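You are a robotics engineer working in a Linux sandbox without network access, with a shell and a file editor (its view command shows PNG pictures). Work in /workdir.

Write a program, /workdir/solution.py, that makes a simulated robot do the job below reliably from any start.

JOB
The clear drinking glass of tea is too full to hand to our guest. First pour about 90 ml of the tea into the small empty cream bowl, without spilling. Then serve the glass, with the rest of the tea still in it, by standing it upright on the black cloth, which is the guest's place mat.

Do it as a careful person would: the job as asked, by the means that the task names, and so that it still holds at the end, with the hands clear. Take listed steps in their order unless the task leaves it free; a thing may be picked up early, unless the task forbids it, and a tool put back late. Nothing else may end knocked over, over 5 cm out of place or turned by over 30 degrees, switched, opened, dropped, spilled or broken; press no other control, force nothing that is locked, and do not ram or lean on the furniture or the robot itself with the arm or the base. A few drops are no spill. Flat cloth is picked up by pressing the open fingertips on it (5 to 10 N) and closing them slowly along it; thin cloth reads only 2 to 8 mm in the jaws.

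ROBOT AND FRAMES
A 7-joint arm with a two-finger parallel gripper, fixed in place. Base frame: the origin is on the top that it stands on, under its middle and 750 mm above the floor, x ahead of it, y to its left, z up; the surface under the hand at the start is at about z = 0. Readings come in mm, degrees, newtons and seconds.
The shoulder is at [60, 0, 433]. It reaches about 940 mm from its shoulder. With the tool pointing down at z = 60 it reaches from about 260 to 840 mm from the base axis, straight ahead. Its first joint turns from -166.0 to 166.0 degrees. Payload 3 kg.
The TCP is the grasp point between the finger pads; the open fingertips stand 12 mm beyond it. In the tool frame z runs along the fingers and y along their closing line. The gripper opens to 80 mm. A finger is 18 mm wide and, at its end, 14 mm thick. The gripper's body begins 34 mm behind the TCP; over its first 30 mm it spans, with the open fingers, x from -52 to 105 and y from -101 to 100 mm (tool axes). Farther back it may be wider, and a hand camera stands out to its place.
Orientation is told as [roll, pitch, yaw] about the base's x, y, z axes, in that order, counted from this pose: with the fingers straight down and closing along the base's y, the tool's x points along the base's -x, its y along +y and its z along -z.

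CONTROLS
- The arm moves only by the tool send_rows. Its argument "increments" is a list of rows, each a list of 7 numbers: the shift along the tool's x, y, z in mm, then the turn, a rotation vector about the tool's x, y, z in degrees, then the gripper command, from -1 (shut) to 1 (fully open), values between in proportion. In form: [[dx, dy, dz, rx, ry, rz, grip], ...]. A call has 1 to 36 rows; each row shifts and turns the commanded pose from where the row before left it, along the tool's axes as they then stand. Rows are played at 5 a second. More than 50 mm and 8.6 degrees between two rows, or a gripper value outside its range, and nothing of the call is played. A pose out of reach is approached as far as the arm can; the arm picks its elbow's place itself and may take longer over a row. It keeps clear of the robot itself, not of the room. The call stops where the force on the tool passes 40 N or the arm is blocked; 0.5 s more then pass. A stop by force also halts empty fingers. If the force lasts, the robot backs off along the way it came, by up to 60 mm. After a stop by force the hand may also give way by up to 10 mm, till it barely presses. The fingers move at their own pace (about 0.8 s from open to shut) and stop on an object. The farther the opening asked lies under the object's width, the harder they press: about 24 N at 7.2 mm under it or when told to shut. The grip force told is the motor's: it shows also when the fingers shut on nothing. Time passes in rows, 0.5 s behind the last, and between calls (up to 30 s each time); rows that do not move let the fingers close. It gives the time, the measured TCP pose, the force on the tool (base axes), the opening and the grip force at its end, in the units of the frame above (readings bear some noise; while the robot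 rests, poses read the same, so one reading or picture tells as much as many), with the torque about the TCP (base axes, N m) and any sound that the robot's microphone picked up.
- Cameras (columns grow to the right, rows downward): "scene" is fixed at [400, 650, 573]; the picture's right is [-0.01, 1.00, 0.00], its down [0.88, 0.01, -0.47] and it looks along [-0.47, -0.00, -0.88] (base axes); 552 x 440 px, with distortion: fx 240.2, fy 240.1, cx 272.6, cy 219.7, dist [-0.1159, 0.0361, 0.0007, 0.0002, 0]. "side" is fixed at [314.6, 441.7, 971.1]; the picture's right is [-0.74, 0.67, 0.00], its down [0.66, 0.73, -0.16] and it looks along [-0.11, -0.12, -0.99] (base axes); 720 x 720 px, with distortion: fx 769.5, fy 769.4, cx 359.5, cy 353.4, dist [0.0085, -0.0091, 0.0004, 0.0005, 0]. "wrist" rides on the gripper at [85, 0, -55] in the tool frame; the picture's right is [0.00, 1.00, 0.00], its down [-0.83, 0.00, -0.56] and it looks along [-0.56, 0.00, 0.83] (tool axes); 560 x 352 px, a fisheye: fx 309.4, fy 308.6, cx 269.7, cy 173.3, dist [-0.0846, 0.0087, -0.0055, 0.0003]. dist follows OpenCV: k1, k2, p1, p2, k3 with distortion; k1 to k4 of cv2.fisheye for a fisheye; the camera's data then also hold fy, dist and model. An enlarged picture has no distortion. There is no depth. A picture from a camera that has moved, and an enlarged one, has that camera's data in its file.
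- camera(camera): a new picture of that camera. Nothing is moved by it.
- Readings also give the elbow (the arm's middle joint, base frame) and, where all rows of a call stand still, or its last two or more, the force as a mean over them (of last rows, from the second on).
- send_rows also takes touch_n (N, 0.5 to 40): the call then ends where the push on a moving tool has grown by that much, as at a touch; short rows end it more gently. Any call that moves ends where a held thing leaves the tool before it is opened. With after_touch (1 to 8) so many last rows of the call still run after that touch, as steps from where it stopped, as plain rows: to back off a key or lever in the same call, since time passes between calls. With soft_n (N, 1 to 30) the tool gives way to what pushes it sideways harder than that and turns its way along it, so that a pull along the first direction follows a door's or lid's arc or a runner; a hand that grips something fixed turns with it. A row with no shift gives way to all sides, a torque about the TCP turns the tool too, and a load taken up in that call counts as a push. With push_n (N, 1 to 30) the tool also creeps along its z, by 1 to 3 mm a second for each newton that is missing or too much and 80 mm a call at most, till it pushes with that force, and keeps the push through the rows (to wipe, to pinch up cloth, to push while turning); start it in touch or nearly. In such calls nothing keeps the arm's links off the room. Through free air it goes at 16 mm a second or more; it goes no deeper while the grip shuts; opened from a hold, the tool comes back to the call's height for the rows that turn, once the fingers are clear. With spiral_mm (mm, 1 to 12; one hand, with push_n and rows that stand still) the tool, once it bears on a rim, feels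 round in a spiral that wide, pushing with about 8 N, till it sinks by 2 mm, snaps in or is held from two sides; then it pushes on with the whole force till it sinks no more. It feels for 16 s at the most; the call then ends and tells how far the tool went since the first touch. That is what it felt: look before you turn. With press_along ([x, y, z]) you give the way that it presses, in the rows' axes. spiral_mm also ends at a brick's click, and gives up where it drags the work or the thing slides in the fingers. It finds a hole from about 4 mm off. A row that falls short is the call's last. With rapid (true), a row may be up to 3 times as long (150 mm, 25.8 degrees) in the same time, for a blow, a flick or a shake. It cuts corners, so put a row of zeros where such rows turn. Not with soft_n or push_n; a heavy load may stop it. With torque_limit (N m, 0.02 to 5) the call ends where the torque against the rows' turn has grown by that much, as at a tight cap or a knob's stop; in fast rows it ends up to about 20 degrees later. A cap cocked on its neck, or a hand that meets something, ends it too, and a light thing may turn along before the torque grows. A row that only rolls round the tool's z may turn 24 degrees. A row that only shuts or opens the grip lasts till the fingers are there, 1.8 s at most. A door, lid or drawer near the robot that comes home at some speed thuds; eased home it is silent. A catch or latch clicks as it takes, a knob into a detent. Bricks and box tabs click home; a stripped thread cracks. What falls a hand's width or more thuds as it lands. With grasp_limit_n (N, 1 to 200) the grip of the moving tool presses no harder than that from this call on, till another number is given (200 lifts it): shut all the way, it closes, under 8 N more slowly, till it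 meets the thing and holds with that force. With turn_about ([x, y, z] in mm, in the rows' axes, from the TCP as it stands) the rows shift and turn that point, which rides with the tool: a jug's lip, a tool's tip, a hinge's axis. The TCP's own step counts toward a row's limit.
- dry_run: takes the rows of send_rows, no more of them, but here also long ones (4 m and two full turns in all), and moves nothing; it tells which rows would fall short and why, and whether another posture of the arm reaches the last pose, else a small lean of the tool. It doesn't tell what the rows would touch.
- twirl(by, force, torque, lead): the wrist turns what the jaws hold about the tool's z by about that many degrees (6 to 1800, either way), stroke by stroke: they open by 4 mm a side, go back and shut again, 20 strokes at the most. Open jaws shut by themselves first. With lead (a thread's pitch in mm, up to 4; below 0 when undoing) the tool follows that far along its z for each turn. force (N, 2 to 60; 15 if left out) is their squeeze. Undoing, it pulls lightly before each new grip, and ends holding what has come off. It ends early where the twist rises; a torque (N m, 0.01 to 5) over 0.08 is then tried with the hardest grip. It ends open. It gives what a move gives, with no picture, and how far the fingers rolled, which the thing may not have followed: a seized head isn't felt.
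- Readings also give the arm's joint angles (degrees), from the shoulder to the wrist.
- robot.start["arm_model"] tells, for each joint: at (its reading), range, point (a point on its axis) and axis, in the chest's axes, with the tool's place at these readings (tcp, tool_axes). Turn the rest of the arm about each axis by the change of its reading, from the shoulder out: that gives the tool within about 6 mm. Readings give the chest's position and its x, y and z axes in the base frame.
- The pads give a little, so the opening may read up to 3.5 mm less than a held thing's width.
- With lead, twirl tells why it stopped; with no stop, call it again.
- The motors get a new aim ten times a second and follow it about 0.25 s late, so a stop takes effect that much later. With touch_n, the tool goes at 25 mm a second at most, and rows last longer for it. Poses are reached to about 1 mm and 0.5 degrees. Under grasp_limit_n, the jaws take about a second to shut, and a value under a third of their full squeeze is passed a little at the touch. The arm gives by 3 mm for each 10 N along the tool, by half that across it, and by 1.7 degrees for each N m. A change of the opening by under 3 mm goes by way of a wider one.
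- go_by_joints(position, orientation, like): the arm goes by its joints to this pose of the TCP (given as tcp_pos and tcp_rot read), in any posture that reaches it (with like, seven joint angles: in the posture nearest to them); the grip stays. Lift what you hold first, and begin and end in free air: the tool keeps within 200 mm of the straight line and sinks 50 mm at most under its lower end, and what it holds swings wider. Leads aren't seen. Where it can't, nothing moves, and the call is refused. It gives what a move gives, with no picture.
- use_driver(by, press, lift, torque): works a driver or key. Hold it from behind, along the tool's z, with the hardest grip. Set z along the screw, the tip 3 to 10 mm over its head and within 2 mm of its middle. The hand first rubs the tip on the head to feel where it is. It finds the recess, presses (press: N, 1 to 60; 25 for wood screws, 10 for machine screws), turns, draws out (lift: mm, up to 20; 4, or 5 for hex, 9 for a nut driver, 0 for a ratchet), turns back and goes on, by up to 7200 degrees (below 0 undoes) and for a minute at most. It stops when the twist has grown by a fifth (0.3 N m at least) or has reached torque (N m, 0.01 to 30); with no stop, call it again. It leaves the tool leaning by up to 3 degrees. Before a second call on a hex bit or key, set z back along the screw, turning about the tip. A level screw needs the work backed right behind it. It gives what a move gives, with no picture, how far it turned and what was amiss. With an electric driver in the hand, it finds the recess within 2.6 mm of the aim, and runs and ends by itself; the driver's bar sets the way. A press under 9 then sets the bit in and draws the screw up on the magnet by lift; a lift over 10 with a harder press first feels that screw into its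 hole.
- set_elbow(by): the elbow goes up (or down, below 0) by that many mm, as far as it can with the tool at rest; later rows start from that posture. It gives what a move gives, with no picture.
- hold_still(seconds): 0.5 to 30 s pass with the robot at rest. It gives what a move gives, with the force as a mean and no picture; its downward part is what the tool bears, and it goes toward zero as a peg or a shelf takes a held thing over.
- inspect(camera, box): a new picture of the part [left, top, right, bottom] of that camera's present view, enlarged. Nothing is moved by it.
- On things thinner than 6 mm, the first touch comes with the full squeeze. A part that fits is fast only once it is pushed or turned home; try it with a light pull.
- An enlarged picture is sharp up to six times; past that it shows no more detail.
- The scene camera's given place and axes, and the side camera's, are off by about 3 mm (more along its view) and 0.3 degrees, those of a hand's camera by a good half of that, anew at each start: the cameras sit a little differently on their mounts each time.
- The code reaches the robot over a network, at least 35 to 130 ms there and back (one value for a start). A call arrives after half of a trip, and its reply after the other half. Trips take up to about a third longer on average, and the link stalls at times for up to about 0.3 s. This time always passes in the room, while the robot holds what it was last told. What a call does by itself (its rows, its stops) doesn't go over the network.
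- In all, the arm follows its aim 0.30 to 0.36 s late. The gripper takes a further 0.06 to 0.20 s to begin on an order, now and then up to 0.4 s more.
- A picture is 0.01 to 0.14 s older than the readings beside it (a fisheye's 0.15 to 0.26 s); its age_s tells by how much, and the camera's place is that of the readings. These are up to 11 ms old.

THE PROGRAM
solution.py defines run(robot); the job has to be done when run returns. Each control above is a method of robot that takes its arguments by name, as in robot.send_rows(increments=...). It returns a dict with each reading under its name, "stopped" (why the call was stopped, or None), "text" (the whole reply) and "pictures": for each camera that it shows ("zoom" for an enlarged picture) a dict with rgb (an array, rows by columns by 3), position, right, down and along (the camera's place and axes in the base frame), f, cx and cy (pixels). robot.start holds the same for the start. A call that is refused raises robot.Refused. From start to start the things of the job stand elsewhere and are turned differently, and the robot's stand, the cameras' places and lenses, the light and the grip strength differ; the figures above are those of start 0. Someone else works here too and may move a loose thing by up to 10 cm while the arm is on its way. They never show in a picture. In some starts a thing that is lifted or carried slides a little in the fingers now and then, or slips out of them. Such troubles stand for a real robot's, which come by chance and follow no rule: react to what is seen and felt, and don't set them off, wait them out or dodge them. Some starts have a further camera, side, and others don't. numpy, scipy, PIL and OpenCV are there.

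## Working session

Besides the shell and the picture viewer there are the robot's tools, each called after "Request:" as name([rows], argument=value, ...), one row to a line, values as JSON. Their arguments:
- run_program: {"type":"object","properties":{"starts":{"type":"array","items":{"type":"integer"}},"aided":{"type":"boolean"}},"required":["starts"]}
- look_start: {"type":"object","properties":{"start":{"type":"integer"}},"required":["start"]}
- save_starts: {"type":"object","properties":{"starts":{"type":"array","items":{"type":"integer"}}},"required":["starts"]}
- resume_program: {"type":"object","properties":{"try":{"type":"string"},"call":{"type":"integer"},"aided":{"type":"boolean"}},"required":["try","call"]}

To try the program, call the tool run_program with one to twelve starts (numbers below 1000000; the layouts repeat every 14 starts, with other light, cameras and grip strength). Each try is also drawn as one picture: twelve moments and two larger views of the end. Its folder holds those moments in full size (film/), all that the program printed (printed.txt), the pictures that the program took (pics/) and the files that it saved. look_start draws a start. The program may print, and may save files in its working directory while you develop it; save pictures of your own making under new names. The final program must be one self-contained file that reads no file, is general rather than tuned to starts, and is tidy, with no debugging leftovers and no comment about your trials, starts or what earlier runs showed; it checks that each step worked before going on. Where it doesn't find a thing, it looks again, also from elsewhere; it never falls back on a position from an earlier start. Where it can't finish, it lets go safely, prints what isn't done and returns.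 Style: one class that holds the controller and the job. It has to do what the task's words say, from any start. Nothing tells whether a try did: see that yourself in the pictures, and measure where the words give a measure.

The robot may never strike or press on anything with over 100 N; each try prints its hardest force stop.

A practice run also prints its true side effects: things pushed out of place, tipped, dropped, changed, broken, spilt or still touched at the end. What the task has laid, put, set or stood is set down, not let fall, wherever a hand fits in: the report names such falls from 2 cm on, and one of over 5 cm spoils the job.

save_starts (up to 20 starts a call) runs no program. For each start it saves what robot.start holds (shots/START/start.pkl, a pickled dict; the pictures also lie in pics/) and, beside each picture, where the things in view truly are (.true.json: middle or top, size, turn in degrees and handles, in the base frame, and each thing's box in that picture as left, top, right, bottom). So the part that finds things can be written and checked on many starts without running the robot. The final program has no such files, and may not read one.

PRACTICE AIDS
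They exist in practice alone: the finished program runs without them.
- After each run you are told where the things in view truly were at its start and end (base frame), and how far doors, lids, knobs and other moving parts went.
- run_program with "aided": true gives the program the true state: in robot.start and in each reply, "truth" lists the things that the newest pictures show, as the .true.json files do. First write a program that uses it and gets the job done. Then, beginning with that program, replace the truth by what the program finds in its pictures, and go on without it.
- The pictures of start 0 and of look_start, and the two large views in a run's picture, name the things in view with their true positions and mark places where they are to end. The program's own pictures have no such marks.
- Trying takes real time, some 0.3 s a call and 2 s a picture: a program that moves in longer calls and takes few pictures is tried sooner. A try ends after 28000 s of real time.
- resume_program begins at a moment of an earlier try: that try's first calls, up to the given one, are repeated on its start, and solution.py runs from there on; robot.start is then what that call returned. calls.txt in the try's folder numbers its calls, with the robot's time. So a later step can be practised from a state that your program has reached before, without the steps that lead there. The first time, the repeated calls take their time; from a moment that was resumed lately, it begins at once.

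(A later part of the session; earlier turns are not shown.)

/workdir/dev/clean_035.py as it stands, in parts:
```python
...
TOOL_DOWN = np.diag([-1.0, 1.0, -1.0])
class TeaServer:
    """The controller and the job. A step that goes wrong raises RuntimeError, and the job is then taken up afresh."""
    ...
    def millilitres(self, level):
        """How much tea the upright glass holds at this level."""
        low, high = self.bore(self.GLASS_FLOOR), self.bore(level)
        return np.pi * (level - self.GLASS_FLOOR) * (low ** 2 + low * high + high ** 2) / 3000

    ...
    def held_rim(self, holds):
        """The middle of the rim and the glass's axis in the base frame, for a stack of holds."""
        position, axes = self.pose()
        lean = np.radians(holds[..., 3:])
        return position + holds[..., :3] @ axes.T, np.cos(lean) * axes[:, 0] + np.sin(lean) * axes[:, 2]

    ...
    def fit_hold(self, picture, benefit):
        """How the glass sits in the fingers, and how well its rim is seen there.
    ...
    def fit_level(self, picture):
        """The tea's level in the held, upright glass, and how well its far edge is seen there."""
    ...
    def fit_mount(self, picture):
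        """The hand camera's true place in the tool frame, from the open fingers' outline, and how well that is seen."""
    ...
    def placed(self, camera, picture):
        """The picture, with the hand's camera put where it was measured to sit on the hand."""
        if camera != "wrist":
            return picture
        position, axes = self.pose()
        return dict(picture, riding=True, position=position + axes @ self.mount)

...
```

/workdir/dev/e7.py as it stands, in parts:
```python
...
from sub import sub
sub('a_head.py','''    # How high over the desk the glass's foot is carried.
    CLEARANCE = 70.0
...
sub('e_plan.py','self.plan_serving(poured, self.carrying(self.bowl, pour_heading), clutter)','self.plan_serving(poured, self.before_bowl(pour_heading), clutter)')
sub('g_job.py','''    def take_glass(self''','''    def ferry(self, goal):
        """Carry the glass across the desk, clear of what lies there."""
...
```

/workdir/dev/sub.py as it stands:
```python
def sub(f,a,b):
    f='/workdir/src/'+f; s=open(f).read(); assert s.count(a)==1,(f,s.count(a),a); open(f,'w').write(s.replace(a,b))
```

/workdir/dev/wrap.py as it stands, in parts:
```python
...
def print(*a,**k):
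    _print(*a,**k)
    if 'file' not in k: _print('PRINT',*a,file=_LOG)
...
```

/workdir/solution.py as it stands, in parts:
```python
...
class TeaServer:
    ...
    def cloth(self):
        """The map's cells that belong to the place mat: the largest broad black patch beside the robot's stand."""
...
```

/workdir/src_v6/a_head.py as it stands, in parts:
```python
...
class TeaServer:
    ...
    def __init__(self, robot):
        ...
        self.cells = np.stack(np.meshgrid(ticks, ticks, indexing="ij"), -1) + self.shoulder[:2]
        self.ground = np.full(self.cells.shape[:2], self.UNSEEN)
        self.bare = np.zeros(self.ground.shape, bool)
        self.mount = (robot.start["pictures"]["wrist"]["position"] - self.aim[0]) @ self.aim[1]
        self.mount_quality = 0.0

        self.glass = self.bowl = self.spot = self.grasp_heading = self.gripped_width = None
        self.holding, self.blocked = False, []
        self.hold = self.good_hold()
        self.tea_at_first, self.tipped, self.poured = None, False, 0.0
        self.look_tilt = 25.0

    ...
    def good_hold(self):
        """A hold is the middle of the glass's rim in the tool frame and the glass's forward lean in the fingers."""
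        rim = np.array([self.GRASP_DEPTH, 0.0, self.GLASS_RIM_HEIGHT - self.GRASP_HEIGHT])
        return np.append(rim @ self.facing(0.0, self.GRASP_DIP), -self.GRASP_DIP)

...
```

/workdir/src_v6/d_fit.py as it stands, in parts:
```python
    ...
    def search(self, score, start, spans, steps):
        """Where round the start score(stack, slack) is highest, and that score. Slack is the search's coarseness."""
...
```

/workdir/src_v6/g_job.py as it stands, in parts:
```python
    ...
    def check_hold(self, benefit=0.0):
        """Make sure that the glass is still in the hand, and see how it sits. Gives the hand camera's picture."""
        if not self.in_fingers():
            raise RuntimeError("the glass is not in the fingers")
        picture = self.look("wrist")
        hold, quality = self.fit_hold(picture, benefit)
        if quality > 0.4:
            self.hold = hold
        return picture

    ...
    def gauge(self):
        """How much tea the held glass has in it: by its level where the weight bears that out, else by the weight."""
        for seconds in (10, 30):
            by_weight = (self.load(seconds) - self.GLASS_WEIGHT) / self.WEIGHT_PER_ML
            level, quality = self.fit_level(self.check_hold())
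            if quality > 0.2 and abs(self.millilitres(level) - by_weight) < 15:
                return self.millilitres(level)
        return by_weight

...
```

```bash
cd /workdir && cp dev/clean_035.py solution.py; for d in $(ls -d runs/03[7-9]_start501[23]); do echo == $d; grep "load\|fit_level\|gauge\|brim_tilt\|PRINT\|fit_hold\|send_1[0-9]* .*w 7[0-8]" $d/log.txt | cut -c1-170 | head -70; done
```

```text
== runs/037_start5012
[22 85s] send_1 t42.2  [307.3, 611.0, 46.6] q [45, 66, 10, 90, 90, 65, 24] F [0.12, -1.09, -0.11] w 75.1 26.0 
    #23 fit_hold -> ([45.3, 0.3, -1.1, -14.0], 0.93)  err [0.5, 0.0, 1.0] tilt 0.6 true 0
[24 96s] send_11 t46.4  [308.2, 608.4, 116.4] q [44, 56, 11, 98, 89, 64, 27] F [0.4, 0.2, -4.1] w 75.1 26.1 
    #25 fit_hold -> ([45.2, 0.2, -1.1, -14.2], 0.94)  err [0.4, 0.1, 1.6] tilt 0.4 true 0
    #26 load -> 4.54  ml 194.7
    #27 fit_hold -> ([45.4, 0.3, -1.1, -13.8], 0.93)  err [0.3, 0.2, 1.3] tilt 0.4 true 0
    #27 fit_level -> (63.20, 0.78)  ml 192.3
    #27 gauge -> 192.28 
    #27 brim_tilt -> 38.78 
[28 131s] send_15 t64.4  [473.4, 374.5, 115.2] q [25, 53, -3, 103, 74, 85, 23] F [-0.2, -0.8, -3.9] w 75.1 26.2 
    #30 fit_hold -> ([45.2, 0.0, -2.3, -14.9], 0.97)  err [0.6, 0.2, 0.9] tilt 1.1 true 0
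    #32 fit_hold -> ([45.4, 0.4, -1.0, -13.8], 0.95)  err [0.5, 0.9, 1.6] tilt 25.9 true 26
    #34 fit_hold -> ([45.4, 0.4, -1.1, -13.8], 0.94)  err [0.5, 0.3, 0.9] tilt 25.2 true 25
    #36 fit_hold -> ([45.4, 0.4, -1.1, -13.8], 0.89)  err [1.0, 0.2, 1.1] tilt 25.3 true 25
    #36 brim_tilt -> 57.03 
[37 245s] send_12 t82.3  [400.1, 288.4, 112.9] q [34, 33, -9, 132, 73, 59, 17] F [-0.9, 0.1, -4.1] w 75.0 25.6 
    #40 fit_hold -> ([45.2, 0.2, -1.2, -14.2], 0.95)  err [0.8, 0.2, 0.6] tilt 0.6 true 0
    #41 load -> 3.62  ml 100.9
    #42 fit_hold -> ([45.3, 0.2, -1.2, -14.2], 0.97)  err [0.8, 0.3, 0.7] tilt 0.5 true 0
    #42 fit_level -> (40.35, 0.94)  ml 106.2
    #42 gauge -> 106.23 
[47 317s] send_16 t109.4  [69.2, 474.1, 115.2] q [47, 42, 19, 135, 100, 63, 2] F [-0.3, 0.3, -3.9] w 74.2 23.5 
    #48 fit_hold -> ([44.7, -0.1, 2.5, -13.4], 0.82)  err [0.2, 0.0, 3.5] tilt 0.7 true 2
    #50 fit_hold -> ([44.6, -0.1, 2.5, -13.5], 0.81)  err [-0.2, 0.3, 2.8] tilt 0.3 true 1
[51 344s] send_19 t118.9 stopped in row 14: the force on the tool changed by as much  [70.7, 472.3, 48.6] q [49, 54, 16, 127, 99, 64, -2] F [-0.6, -0.5, -1.8] w 74.2 23.9
    #52 fit_hold -> ([44.6, -0.2, 2.4, -13.3], 0.74)  err [-0.6, -0.4, 2.6] tilt 0.3 true 1
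PRINT Done: about 86 ml are in the bowl, and the glass stands on the cloth.
== runs/037_start5013
[22 83s] send_1 t43.9  [314.2, 737.6, 47.1] q [68, 71, 0, 76, 148, 46, 18] F [0.02, -0.2, 0.27] w 75.3 34.2 
    #23 fit_hold -> ([44.7, 0.2, -1.8, -14.7], 0.91)  err [0.6, 0.2, 1.1] tilt 0.3 true 0
[24 95s] send_11 t48.1  [314.2, 735.1, 116.4] q [68, 60, 0, 85, 147, 44, 19] F [-0.1, 0.1, -3.8] w 75.3 34.0 
    #25 fit_hold -> ([45.1, 0.2, -1.7, -14.0], 0.91)  err [1.1, 0.3, 1.2] tilt 1.1 true 1
    #26 load -> 4.48  ml 188.6
    #27 fit_hold -> ([45.1, 0.2, -1.7, -14.1], 0.91)  err [1.0, 0.3, 1.3] tilt 1.0 true 1
    #27 fit_level -> (62.34, 0.73)  ml 188.9
    #27 gauge -> 188.92 
    #27 brim_tilt -> 39.63 
    #30 fit_hold -> ([44.8, 0.6, -1.0, -9.7], 0.57)  err [-0.7, 0.7, -2.2] tilt 4.5 true 1
    #32 fit_hold -> ([44.5, 0.5, -1.9, -15.1], 0.88)  err [-0.1, 0.6, 1.5] tilt 19.7 true 20
    #34 fit_hold -> ([44.5, 0.6, -1.9, -15.2], 0.84)  err [0.6, 0.4, 1.1] tilt 25.0 true 26
    #36 fit_hold -> ([44.5, 0.6, -1.9, -15.2], 0.80)  err [0.6, 0.5, 1.3] tilt 25.0 true 26
    #36 brim_tilt -> 57.67 
[37 247s] send_12 t83.5  [265.6, 308.1, 117.6] q [64, 28, -23, 145, 82, 61, 10] F [0.7, -0.5, -4.2] w 75.4 33.6 
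    #40 fit_hold -> ([44.3, 0.3, -2.0, -14.9], 0.57)  err [0.1, 0.8, 0.8] tilt 0.6 true 1
    #41 load -> 3.60  ml 98.9
    #42 fit_hold -> ([44.2, 0.3, -2.1, -15.1], 0.56)  err [0.2, 0.9, 1.1] tilt 0.4 true 1
    #42 fit_level -> (38.60, 0.94)  ml 99.9
    #42 gauge -> 99.88 
[47 320s] send_14 t109.4  [89.8, 556.8, 117.3] q [71, 51, -4, 106, 77, 82, 23] F [-0.3, 0.7, -4.0] w 75.4 33.7 
    #48 fit_hold -> ([43.6, -0.0, -1.1, -16.0], 0.92)  err [-0.1, -0.5, 3.0] tilt 0.9 true 1
    #50 fit_hold -> ([43.5, -0.1, -1.2, -15.6], 0.82)  err [-0.9, 0.1, 1.8] tilt 0.2 true 1
[51 346s] send_19 t118.7 stopped in row 14: the force on the tool changed by as much  [90.6, 556.5, 48.8] q [71, 61, -3, 99, 78, 81, 20] F [0.3, 0.0, -3.1] w 75.4 33.1 
    #52 fit_hold -> ([43.6, -0.0, -1.2, -15.2], 0.82)  err [-1.0, 0.4, 1.9] tilt 0.4 true 1
PRINT Done: about 89 ml are in the bowl, and the glass stands on the cloth.
```

```bash
cd /workdir && cat src/d_fit.py; cat runs/036_start5012/pics/$(ls runs/036_start5012/pics | grep wrist.json | sed -n 8p); ls runs/036_start5012/pics | grep wrist.png | tr '\n' ' '
```

```text
    # ------------------------------------------------------------------ measuring

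    def circles(self, centres, axes, radii, count=64):
        """Points round a stack of circles, anticlockwise as seen from the tips of their axes."""
        first = self.unit(np.cross(axes, [1.0, 0.0, 0.0]))
        second = np.cross(axes, first)
        angles = np.linspace(0, 2 * np.pi, count, endpoint=False)[:, None]
        spokes = np.cos(angles) * first[..., None, :] + np.sin(angles) * second[..., None, :]
        return centres[..., None, :] + spokes * np.asarray(radii)[..., None, None]

    def along_outline(self, picture, image, outlines, shifts):
        """The image's values along a stack of outlines, at each of the given shifts outward (in pixels)."""
        pixels = self.project(picture, outlines)
        tangent = self.unit(np.roll(pixels, -1, -2) - np.roll(pixels, 1, -2))
        outward = np.stack([-tangent[..., 1], tangent[..., 0]], -1)
        return [self.sample(image, pixels + shift * outward) for shift in shifts]

    @staticmethod
    def grid(spans, steps):
        ticks = [np.arange(-round(span / step), round(span / step) + 1) * step for span, step in zip(spans, steps)]
        return np.stack(np.meshgrid(*ticks, indexing="ij"), -1).reshape(-1, len(ticks))

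    def search(self, score, start, spans, steps):
        """Where round the start score(stack, slack) is highest, and that score. Slack is the search's coarseness."""
        steps = np.array(steps, float)
        stack = start + self.grid(spans, steps)
        scores = np.concatenate([score(part, 1.0) for part in np.array_split(stack, len(stack) // 4000 + 1)])
        results = []
        for _ in range(3):
            best = stack[scores.argmax()]
            scores[(np.abs(stack - best) < 2.5 * steps).all(-1)] = -np.inf
            for share in (0.5, 0.25, 0.25, 0.1, 0.04):
                near = best + self.grid(2 * steps * share, steps * share)
                values = score(near, share if share > 0.3 else 0.0)
                best = near[values.argmax()]
            results.append((best, values.max()))
        return max(results, key=lambda result: result[1])

    def rim_score(self, picture, distance, step):
        """A score for stacks of outlines: how much of each runs along a thin dark line like the glass's rim."""
        scale = picture["f"] / distance
        light = self.tones(picture, max(0.6, 0.25 * scale))[..., 0]
        kernel = cv2.getStructuringElement(cv2.MORPH_ELLIPSE, (2 * int(2 * scale + 1) + 1,) * 2)
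        line = np.tanh(cv2.morphologyEx(light, cv2.MORPH_BLACKHAT, kernel) / 0.3)
        images = {slack: cv2.GaussianBlur(line, (0, 0), max(0.6, scale * (0.3 + 0.5 * step * slack)))
                  for slack in (0.0, 0.5, 1.0)}

        def score(outlines, slack):
            gap = scale * (2.5 + step * slack)
            inner, on, outer = self.along_outline(picture, images[slack], outlines, (-gap, 0, gap))
            shown = self.inside(picture, self.project(picture, outlines), 2.5 * scale)
            return np.where(shown, on - 0.35 * (inner + outer), 0.35 - 0.15 * slack).mean(-1)

        return score

    def edge_score(self, picture, likeness, distance, step):
        """A score for stacks of outlines: for how much of each the likeness ends just there."""
        scale = picture["f"] / distance
        likeness = likeness.astype(np.float32)
        images = {slack: cv2.GaussianBlur(likeness, (0, 0), max(0.6, scale * (0.4 + 0.5 * step * slack)))
                  for slack in (0.0, 0.5, 1.0)}

        def score(outlines, slack):
            gap = scale * (1.0 + 0.5 * step * slack)
            inner, outer = self.along_outline(picture, images[slack], outlines, (-gap, gap))
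            return inner - outer

        return score

    def rims(self, picture, middles, axes):
        """The dark line of the glass's rim as this picture would show it, for a stack of poses of the glass."""
        toward = picture["position"] - middles
        skew = np.radians(self.RIM_SKEW) * self.unit(toward - axes * (toward * axes).sum(-1, keepdims=True))
        return self.circles(middles, self.unit(axes + skew), self.GLASS_RIM_RADIUS)

    def fit_glass(self, picture, near, span):
        """The place of a standing glass within the span round a place, and how well its rim is seen there."""
        step = max(1.5, span / 20)
        middle = self.at_height(near, self.GLASS_RIM_HEIGHT)
        rim = self.rim_score(picture, np.linalg.norm(middle - picture["position"]), step)

        def score(middles, slack):
            return rim(self.rims(picture, middles, UP), slack) - 0.002 * (middles[:, 2] - middle[2]) ** 2

        return self.search(score, middle, (span, span, 2), (step, step, 2))

    def fit_hold(self, picture, benefit):
        """How the glass sits in the fingers, and how well its rim is seen there.

        The rim's dark line finds it; the bead's outer edge, as far round as it is in view, then fixes it.
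        The known hold stands unless another one fits better by more than the benefit of the doubt.
        """
        line = self.rim_score(picture, 90.0, 2.0)
        outer_edge = self.edge_score(picture, -self.tones(picture, 0.3)[..., 0], 240.0, 0.5)
        onward = self.circles(np.zeros(3), self.pose()[1][:, 0], 1.0) @ self.pose()[1][:, 2]

        def rough(holds, slack):
            return line(self.rims(picture, *self.held_rim(holds)), slack)

        def fine(holds, slack):
            ring = self.circles(*self.held_rim(holds), self.GLASS_RIM_RADIUS)
            tangent = np.roll(ring, -1, -2) - np.roll(ring, 1, -2)
            bead = self.BEAD_RADIUS * self.unit(np.cross(tangent, picture["position"] - ring))
            return np.tanh(outer_edge(ring + bead, slack).clip(0) / 0.3)[:, onward > -0.9].mean(-1)

        hold, _ = self.search(rough, self.good_hold() + [-20, 0, 8, 0], (28, 0, 20, 21), (2, 1, 2, 3))
        hold, quality = self.search(fine, hold, (3, 0.5, 3, 6), (0.5, 0.5, 0.5, 1))
        known = fine(self.hold[None], 0.0)[0]
        return (hold, quality) if quality > known + benefit else (self.hold, known)

    def fit_level(self, picture):
        """The tea's level in the held, upright glass, and how well its far edge is seen there."""
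        light, red, _ = np.moveaxis(self.tones(picture, 0.6), -1, 0)
        edge = self.edge_score(picture, red - light, 120.0, 0.5)
        rim, axis = self.held_rim(self.hold)
        far = self.circles(np.zeros(3), UP, 1.0) @ self.pose()[1][:, 2] > -0.1

        def score(levels, slack):
            middles = rim + (levels - self.GLASS_RIM_HEIGHT) * axis
            return np.tanh(edge(self.circles(middles, UP, self.bore(levels[:, 0])), slack) / 0.5)[:, far].mean(-1)

        level, quality = self.search(score, np.array([50.0]), (32,), (0.5,))
        return level[0], quality

    def bowl_outline(self, picture, place):
        """The outline of a bowl at this place as the picture would show it: its far rim and its near foot."""
        rim = self.circles(self.at_height(place, self.BOWL_HEIGHT), UP, self.BOWL_RADIUS)
        foot = self.circles(self.at_height(place, 2.0), UP, self.BOWL_FOOT_RADIUS)
        wall = np.cross(np.roll(rim, -1, 0) - np.roll(rim, 1, 0), rim - foot)
        return np.where((wall * (picture["position"] - rim)).sum(-1, keepdims=True) > 0, foot, rim)

    def fit_bowl(self, picture, near, span):
        """The bowl's place within the span round a place, and how well its outline is seen there."""
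        step = max(1.5, span / 20)
        light, red, _ = np.moveaxis(self.tones(picture, 0.6), -1, 0)
        distance = np.linalg.norm(self.at_height(near, self.BOWL_HEIGHT) - picture["position"])
        edge = self.edge_score(picture, light - 1.5 * red, distance, step)
        outline = self.bowl_outline(picture, near) - self.at_height(near, 0.0)

        def score(places, slack):
            outlines = self.at_height(places, 0.0)[:, None] + outline
            seen = self.in_sight(picture, outlines)
            return (np.tanh(edge(outlines, slack) / 0.35) * seen).sum(-1) / np.maximum(seen.sum(-1), 0.3 * len(outline))

        return self.search(score, near[:2], (span, span), (step, step))

    def fit_mount(self, picture):
        """The hand camera's true place in the tool frame, from the open fingers' outline, and how well that is seen."""
        corners = np.array(self.FINGER_OUTLINE)
        lengths = np.append(0, np.linalg.norm(np.diff(corners, axis=0), axis=-1).cumsum())
        finger = np.stack([np.interp(np.arange(0, lengths[-1], 1.0), lengths, column) for column in corners.T], -1)
        position, axes = self.pose()
        outline = position + np.vstack([finger[::-1], finger * [1, -1, 1]]) @ axes.T
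        edge = self.edge_score(picture, self.tones(picture, 0.5)[..., 0], 130.0, 1.0)

        def score(shifts, slack):
            return np.tanh(edge(outline - (shifts @ axes.T)[:, None], slack) / 0.5).mean(-1)

        shift, quality = self.search(score, np.zeros(3), (7, 7, 7), (1, 1, 1))
        return (picture["position"] - position) @ axes + shift, quality

{"position": [327.9, 583.1, 142.5], "right": [0.7741, 0.633, 0.0018], "down": [0.4702, -0.5731, -0.6711], "along": [-0.4238, 0.5205, -0.7413], "f": 309.4, "cx": 269.7, "cy": 173.3, "fy": 308.6, "dist": [-0.0846, 0.0087, -0.0055, 0.0003], "model": "fisheye", "age_s": 0.21}000_wrist.png 003_wrist.png 009_wrist.png 014_wrist.png 017_wrist.png 020_wrist.png 022_wrist.png 026_wrist.png 028_wrist.png 031_wrist.png 035_wrist.png 038_wrist.png 040_wrist.png 043_wrist.png 048_wrist.png 051_wrist.png 054_wrist.png 057_wrist.png 059_wrist.png 062_wrist.png 067_wrist.png 070_wrist.png 073_wrist.png 076_wrist.png 080_wrist.png 082_wrist.png 085_wrist.png 093_wrist.png 099_wrist.png 104_wrist.png 107_wrist.png 109_wrist.png 112_wrist.png 115_wrist.png 117_wrist.png 120_wrist.png 123_wrist.png 126_wrist.png 128_wrist.png 130_wrist.png 135_wrist.png 138_wrist.png 141_wrist.png 144_wrist.png 146_wrist.png 149_wrist.png 157_wrist.png 
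```

```bash
cd /workdir && cat > dev/relevel.py <<'E'
"""Re-measure hold and level from the wrist pictures that a clean run saved."""
import pickle,sys,glob,json,numpy as np,cv2
from scipy.spatial.transform import Rotation
import importlib.util
spec=importlib.util.spec_from_file_location('sol','/workdir/dev/clean_035.py'); sol=importlib.util.module_from_spec(spec); spec.loader.exec_module(sol)
class R: pass
def load(f):
    p={k:(np.array(v) if isinstance(v,list) else v) for k,v in json.load(open(f[:-3]+'json')).items()}; p['rgb']=cv2.imread(f)[...,::-1].copy(); return p
for d in sys.argv[1:]:
    r=R(); r.start=pickle.load(open('/workdir/shots/0/start.pkl','rb')); t=sol.TeaServer(r)
    fs=sorted(glob.glob(d+'/pics/*_wrist.png')); p0=load(fs[0])
    cam=lambda p: np.stack([p['right'],p['down'],p['along']],1)
    rel=sol.TOOL_DOWN.T@cam(p0); mount0=t.mount.copy(); best=0; print('==',d)
    for f in fs[1:]:
        p=load(f); axes=Rotation.from_matrix(cam(p)@rel.T).as_matrix(); pos=p['position']-axes@mount0
        t.pose=lambda pos=pos,axes=axes:(pos,axes)
        if abs(pos[2]-260)<4 and not best:
            t.mount,best=t.fit_mount(p); print('mount',t.mount.round(1),round(best,2))
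        if best and 85<pos[2]<136:
            q=t.placed('wrist',p); h,hq=t.fit_hold(q,0.0)
            if hq>0.4: t.hold=h
            tilt=np.degrees(np.arccos(t.held_rim(t.hold)[1][2])); line=f'{f[-13:-10]} z{pos[2]:.0f} hold {h.round(1).tolist()} q{hq:.2f} tilt {tilt:.1f}'
            if tilt<8: l,lq=t.fit_level(q); line+=f'  ml {t.millilitres(l):.1f} q{lq:.2f}'
            print(line)
E
python dev/relevel.py runs/036_start5012 runs/036_start5013
```

```text
== runs/036_start5012
mount [ 86.7   0.6 -55.6] 0.94
028 z116 hold [46.1, 0.3, -1.2, -13.1] q0.91 tilt 0.7  ml 191.7 q0.78
031 z116 hold [45.7, 0.2, -1.4, -14.1] q0.91 tilt 0.3  ml 192.3 q0.76
035 z117 hold [38.6, -0.0, 8.4, -5.2] q0.86 tilt 8.7
040 z121 hold [38.2, 0.2, 10.7, -4.4] q0.86 tilt 26.4
043 z123 hold [38.2, -0.0, 8.6, -6.3] q0.81 tilt 23.4
048 z126 hold [38.5, 0.0, 8.1, -9.4] q0.72 tilt 3.6  ml 130.3 q0.96
051 z126 hold [38.3, 0.0, 6.3, -10.7] q0.72 tilt 4.9  ml 130.8 q0.97
054 z125 hold [38.5, 0.0, 8.2, -9.7] q0.89 tilt 1.0  ml 128.5 q0.93
059 z123 hold [38.7, 0.1, 8.4, -9.3] q0.81 tilt 24.5
062 z123 hold [38.7, 0.1, 8.4, -9.2] q0.89 tilt 25.1
067 z123 hold [37.6, 0.3, 10.2, -10.4] q0.84 tilt 1.0  ml 118.0 q0.95
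070 z123 hold [37.3, -0.0, 9.5, -11.0] q0.85 tilt 1.6  ml 121.2 q0.96
073 z126 hold [37.4, -0.1, 9.7, -10.7] q0.90 tilt 0.3  ml 122.7 q0.97
080 z124 hold [37.1, 0.4, 9.2, -11.5] q0.85 tilt 0.4  ml 122.8 q0.90
117 z117 hold [44.8, 0.2, -0.9, -13.6] q0.91 tilt 0.4  ml 123.8 q0.91
120 z117 hold [44.8, 0.2, -0.9, -13.6] q0.90 tilt 0.4  ml 124.0 q0.92
123 z118 hold [44.8, 0.3, 1.0, -13.2] q0.93 tilt 0.4  ml 121.7 q0.93
126 z133 hold [44.9, 0.4, 1.1, -13.0] q0.81 tilt 25.2
128 z116 hold [44.9, 0.2, -0.4, -14.2] q0.92 tilt 23.9
130 z115 hold [44.9, 0.4, 1.1, -13.0] q0.89 tilt 25.9
135 z117 hold [44.0, 0.3, -0.2, -17.9] q0.96 tilt 3.6  ml 103.8 q0.94
138 z117 hold [44.8, 0.2, 1.0, -15.6] q0.97 tilt 1.3  ml 103.4 q0.95
141 z117 hold [44.8, 0.2, 1.0, -15.7] q0.97 tilt 1.4  ml 103.4 q0.95
144 z118 hold [42.4, -0.1, 5.6, -13.4] q0.79 tilt 2.1  ml 101.0 q0.85
== runs/036_start5013
mount [ 85.1   2.2 -55. ] 0.95
029 z117 hold [44.7, -0.0, -1.3, -13.6] q0.90 tilt 0.3  ml 189.6 q0.77
032 z117 hold [44.7, 0.0, -1.3, -13.5] q0.91 tilt 0.3  ml 189.6 q0.78
036 z116 hold [43.9, 0.2, 0.1, -9.4] q0.61 tilt 3.9  ml 198.6 q0.76
038 z129 hold [43.7, 0.5, 0.0, -14.6] q0.82 tilt 19.1
041 z116 hold [44.3, 0.2, -0.0, -13.5] q0.84 tilt 25.7
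043 z115 hold [44.3, 0.2, -0.0, -13.6] q0.78 tilt 24.9
048 z117 hold [43.8, 0.6, 2.4, -10.3] q0.65 tilt 3.1  ml 112.6 q0.89
051 z117 hold [44.1, 0.5, 2.4, -10.1] q0.66 tilt 3.3  ml 112.3 q0.88
054 z118 hold [44.0, 0.7, 2.3, -10.4] q0.68 tilt 0.6  ml 113.1 q0.84
057 z131 hold [44.3, 0.8, 3.9, -12.9] q0.73 tilt 22.4
059 z118 hold [44.2, 0.6, 2.3, -14.1] q0.79 tilt 23.6
062 z118 hold [44.4, 0.6, 2.3, -13.6] q0.74 tilt 24.2
067 z118 hold [44.3, 0.9, 4.2, -8.5] q0.66 tilt 4.6  ml 106.9 q0.84
070 z118 hold [44.3, 0.9, 4.2, -8.5] q0.66 tilt 4.6  ml 106.9 q0.85
073 z118 hold [44.0, 0.7, 2.5, -9.9] q0.67 tilt 3.2  ml 108.6 q0.86
076 z118 hold [44.0, 0.7, 2.5, -9.9] q0.67 tilt 3.2  ml 108.5 q0.87
079 z120 hold [43.4, 0.1, 8.8, -8.5] q0.69 tilt 2.8  ml 98.3 q0.43
```

```bash
cd /workdir && python - <<'E'
import glob,re,numpy as np
rows=[]
for f in sorted(glob.glob('runs/0*/log.txt')):
    if int(f[5:8])<14: continue
    w=None;hq=None;prev=0
    for l in open(f):
        m=re.search(r'hold_ t([\d.]+)',l)
        m=re.search(r'load -> [\d.]+\s+ml (-?[\d.]+)',l)
        if m: w=float(m.group(1))
        m=re.search(r'fit_hold -> \(.*\], ([\d.]+)\)',l)
        if m: hq=float(m.group(1))
        m=re.search(r'fit_level -> \([\d.]+, (-?[\d.]+)\)\s+ml ([\d.]+)',l)
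        if m and w is not None: rows.append((float(m.group(2)),w,hq,float(m.group(1)),f[5:-8])); w=None
a=np.array([r[:4] for r in rows]); d=a[:,0]-a[:,1]
for name,k in (('full',a[:,0]>170),('after',a[:,0]<=170)):
    print(name,k.sum(),'level-weight mean %.1f median %.1f sd %.1f'%(d[k].mean(),np.median(d[k]),d[k].std()),'level sd %.1f'%a[k,0].std(),'weight sd %.1f'%a[k,1].std(),np.percentile(d[k],[2,10,50,90,98]).round(1))
print([(r[4],round(r[0]),round(r[1]),r[2]) for r,x in zip(rows,d) if abs(x-np.median(d))>8])
print('hold q',np.percentile(a[:,2],[0,5,10,25,50]).round(2))
E
```

```text
full 74 level-weight mean -2.3 median -1.2 sd 5.8 level sd 3.2 weight sd 5.0 [-15.5  -9.7  -1.2   4.3   8.7]
after 90 level-weight mean -10.5 median -0.1 sd 31.6 level sd 14.7 weight sd 33.7 [-95.3 -81.2  -0.1  10.5  23.9]
[('014_start140', 171, 186, 0.68), ('014_start140', 107, 168, 0.82), ('014_start141', 189, 201, 0.67), ('014_start142', 101, 189, 0.78), ('014_start143', 190, 180, 0.95), ('014_start143', 96, 176, 0.86), ('014_start144', 113, 184, 0.82), ('014_start145', 190, 202, 0.95), ('014_start145', 190, 179, 0.95), ('014_start145', 94, 188, 0.82), ('014_start147', 105, 191, 0.9), ('014_start148', 111, 196, 0.83), ('014_start149', 159, 186, 0.71), ('015_start104', 95, 194, 0.78), ('015_start13', 190, 204, 0.85), ('015_start13', 137, 194, 0.94), ('015_start13', 112, 135, 0.92), ('015_start140', 101, 186, 0.88), ('015_start144', 93, 190, 0.76), ('015_start146', 95, 190, 0.7), ('015_start149', 104, 193, 0.96), ('016_start150', 182, 193, 0.98), ('016_start150', 105, 97, 0.94), ('016_start153', 186, 196, 0.92), ('016_start155', 183, 203, 0.82), ('016_start155', 70, 104, 0.41), ('016_start156', 96, 118, 0.62), ('016_start159', 177, 194, 0.9), ('017_start160', 191, 201, 0.92), ('017_start162',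 104, 94, 0.83), ('017_start169', 106, 90, 0.61), ('018_start13', 103, 89, 0.91), ('018_start144', 103, 96, 0.97), ('018_start150', 192, 184, 0.91), ('018_start150', 98, 87, 0.94), ('019_start155', 112, 85, 0.65), ('019_start155', 112, 97, 0.65), ('020_start155', 111, 97, 0.63), ('020_start155', 108, 85, 0.62), ('020_start158', 107, 97, 0.92), ('021_start155', 113, 88, 0.57), ('021_start155', 113, 93, 0.57), ('021_start158', 101, 93, 0.92), ('034_start1407', 109, 101, 0.94)]
hold q [0.41 0.62 0.66 0.78 0.87]
```

```bash
cd /workdir && python - <<'E'
import glob,re,numpy as np
rows=[]
for f in sorted(glob.glob('runs/0*/log.txt')):
    if int(f[5:8])<17: continue
    w=None;hq=None;err=''
    for l in open(f):
        m=re.search(r'load -> [\d.]+\s+ml (-?[\d.]+)',l)
        if m: w=float(m.group(1))
        m=re.search(r'fit_hold -> \((.*\]), ([\d.]+)\)(.*)',l)
        if m: hq=float(m.group(2)); err=m.group(1)+m.group(3)
        m=re.search(r'fit_level -> \([\d.]+, (-?[\d.]+)\)\s+ml ([\d.]+)',l)
        if m and w is not None: rows.append((float(m.group(2)),w,hq,float(m.group(1)),f[5:-8],err)); w=None
a=np.array([r[:4] for r in rows]); d=a[:,0]-a[:,1]
for name,k in (('full good',(a[:,0]>170)&(a[:,2]>0.75)),('after good',(a[:,0]<=170)&(a[:,2]>0.75))):
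    print(name,k.sum(),'level-weight mean %.1f sd %.1f'%(d[k].mean(),d[k].std()),'level %.1f sd %.1f'%(a[k,0].mean(),a[k,0].std()),'weight %.1f sd %.1f'%(a[k,1].mean(),a[k,1].std()),d[k].min().round(),d[k].max().round())
for r in rows:
    if r[2]<=0.8: print(r)
E
python - <<'E'
import cv2,numpy as np
ims=[cv2.resize(cv2.imread(f'/workdir/runs/036_start5013/pics/{n}_wrist.png'),None,fx=1.4,fy=1.4,interpolation=cv2.INTER_CUBIC) for n in ('032','051')]
cv2.imwrite('/workdir/dev/m.png',np.hstack(ims))
E
```

```text
full good 37 level-weight mean -1.1 sd 4.3 level 190.2 sd 1.4 weight 191.3 sd 4.4 -10.0 7.0
after good 42 level-weight mean 2.2 sd 5.0 level 102.9 sd 6.2 weight 100.7 sd 8.0 -9.0 14.0
(124.2, 119.3, 0.74, 0.73, '017_start150', '[46.2, 0.0, 5.1, -7.3]  err [0.9, 0.6, 0.6] tilt 4.8 true 6')
(96.8, 100.9, 0.68, 0.77, '017_start159', '[44.8, 0.6, 0.5, -15.7]  err [0.5, 1.4, 0.7] tilt 0.5 true 1')
(102.9, 105.0, 0.67, 0.95, '017_start160', '[44.1, 0.3, 2.3, -14.2]  err [0.3, 0.6, 0.6] tilt 0.5 true 0')
(108.8, 107.0, 0.71, 0.97, '017_start161', '[44.6, 0.2, 0.6, -14.3]  err [0.2, -0.3, 1.1] tilt 0.3 true 1')
(120.0, 119.3, 0.77, 0.92, '017_start162', '[45.0, 0.7, -1.0, -13.3]  err [0.6, 0.5, 0.2] tilt 0.8 true 0')
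(94.1, 87.7, 0.74, 0.92, '017_start163', '[46.5, 0.2, 4.3, -9.3]  err [0.7, 0.6, 1.0] tilt 2.8 true 2')
(105.6, 89.7, 0.61, 0.96, '017_start169', '[43.3, 0.2, -2.8, -15.0]  err [0.7, -0.4, 0.1] tilt 0.1 true 1')
(104.7, 100.9, 0.61, 0.96, '017_start169', '[43.2, 0.4, -2.4, -15.1]  err [0.6, -0.2, 0.6] tilt 0.2 true 1')
(101.3, 105.0, 0.6, 0.89, '018_start169', '[43.4, 0.4, -2.0, -15.5]  err [1.1, 0.0, 1.4] tilt 0.3 true 1')
(100.1, 103.0, 0.65, 0.92, '019_start146', '[44.0, 0.5, -1.0, -14.4]  err [0.6, 0.7, 1.1] tilt 0.2 true 0')
(96.4, 99.9, 0.76, 0.82, '019_start146', '[43.6, -0.1, -0.3, -15.3]  err [-0.4, -0.6, 3.1] tilt 0.1 true 2')
(111.7, 84.6, 0.65, 0.86, '019_start155', '[43.0, 0.7, -0.9, -12.9]  err [-0.2, 0.4, -2.0] tilt 1.8 true 2')
(111.8, 96.8, 0.65, 0.86, '019_start155', '[43.0, 0.7, -0.9, -12.9]  err [-0.2, 0.4, -2.0] tilt 1.8 true 2')
(94.2, 97.9, 0.58, 0.9, '019_start155', '[42.9, 0.9, -1.4, -17.4]  err [-0.1, 0.6, 1.0] tilt 0.5 true 1')
(110.7, 96.8, 0.63, 0.96, '020_start155', '[44.4, -0.4, -0.3, -11.2]  err [-1.0, -0.8, -0.0] tilt 3.4 true 0')
(108.0, 84.6, 0.62, 0.85, '020_start155', '[45.1, 0.4, -1.0, -10.1]  err [-0.9, 0.6, -1.3] tilt 5.4 true 1')
(103.6, 97.9, 0.62, 0.92, '020_start155', '[44.3, -0.4, -0.3, -11.1]  err [-1.5, -0.2, 0.1] tilt 4.4 true 1')
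(95.0, 90.7, 0.8, 0.89, '020_start155', '[45.0, -0.1, -0.5, -13.2]  err [0.5, -0.0, 0.9] tilt 0.2 true 1')
(90.2, 85.6, 0.79, 0.74, '021_start153', '[46.1, 0.4, -1.1, -14.1]  err [0.5, -0.2, 1.4] tilt 1.5 true 2')
(113.4, 87.7, 0.57, 0.79, '021_start155', '[42.9, 1.0, -0.3, -11.5]  err [-0.5, 1.0, -1.5] tilt 3.3 true 2')
(113.4, 92.8, 0.57, 0.79, '021_start155', '[42.8, 0.9, -0.3, -11.5]  err [-0.5, 1.0, -1.5] tilt 3.3 true 2')
(101.6, 101.9, 0.8, 0.61, '021_start155', '[43.8, -0.3, -0.1, -15.0]  err [-0.4, -0.2, 3.3] tilt 0.8 true 1')
(99.9, 98.9, 0.56, 0.94, '037_start5013', '[44.2, 0.3, -2.1, -15.1]  err [0.2, 0.9, 1.1] tilt 0.4 true 1')
```

View /workdir/dev/m.png

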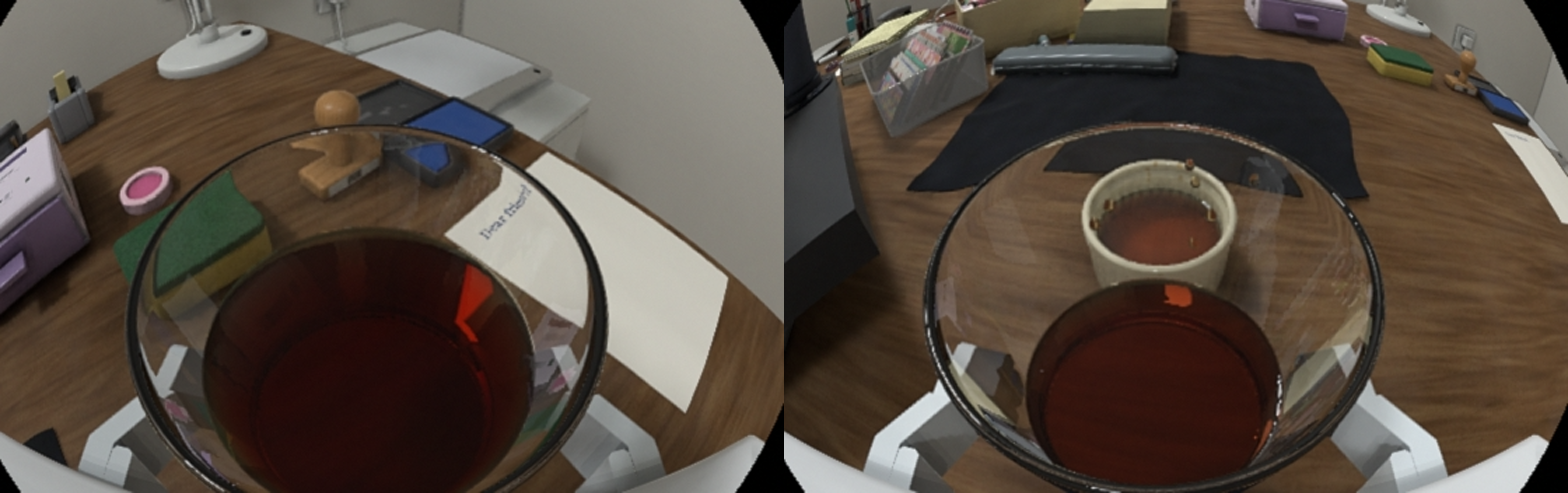

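```bash
cd /workdir && python - <<'E'
import sys; sys.path.insert(0,'/workdir/dev')
from sub import sub
sub('g_job.py','''        hold, quality = self.fit_hold(picture, benefit)
        if quality > 0.4:
''','''        hold, self.hold_quality = self.fit_hold(picture, benefit)
        if self.hold_quality > 0.4:
''')
sub('g_job.py','''            if quality > 0.2 and abs(self.millilitres(level) - by_weight) < 15:
''','''            # The level is measured from the rim, which is too faint for that against the black cloth.
            if quality > 0.2 and self.hold_quality > 0.72 and abs(self.millilitres(level) - by_weight) < 15:
''')
sub('a_head.py','''        self.hold = self.good_hold()
        self.tea_at_first''','''        self.hold, self.hold_quality = self.good_hold(), 0.0
        self.tea_at_first''')
E
dev/build.sh && cp solution.py dev/clean_038.py && rm -rf src_v7 && cp -r src src_v7; awk 'length>120' solution.py | wc -l; diff dev/clean_035.py solution.py
```

```text
0
84c84
<         self.hold = self.good_hold()
---
>         self.hold, self.hold_quality = self.good_hold(), 0.0
940,941c940,941
<         hold, quality = self.fit_hold(picture, benefit)
<         if quality > 0.4:
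---
>         hold, self.hold_quality = self.fit_hold(picture, benefit)
>         if self.hold_quality > 0.4:
1058c1058,1059
<             if quality > 0.2 and abs(self.millilitres(level) - by_weight) < 15:
---
>             # The level is measured from the rim, which is too faint for that against the black cloth.
>             if quality > 0.2 and self.hold_quality > 0.72 and abs(self.millilitres(level) - by_weight) < 15:
```

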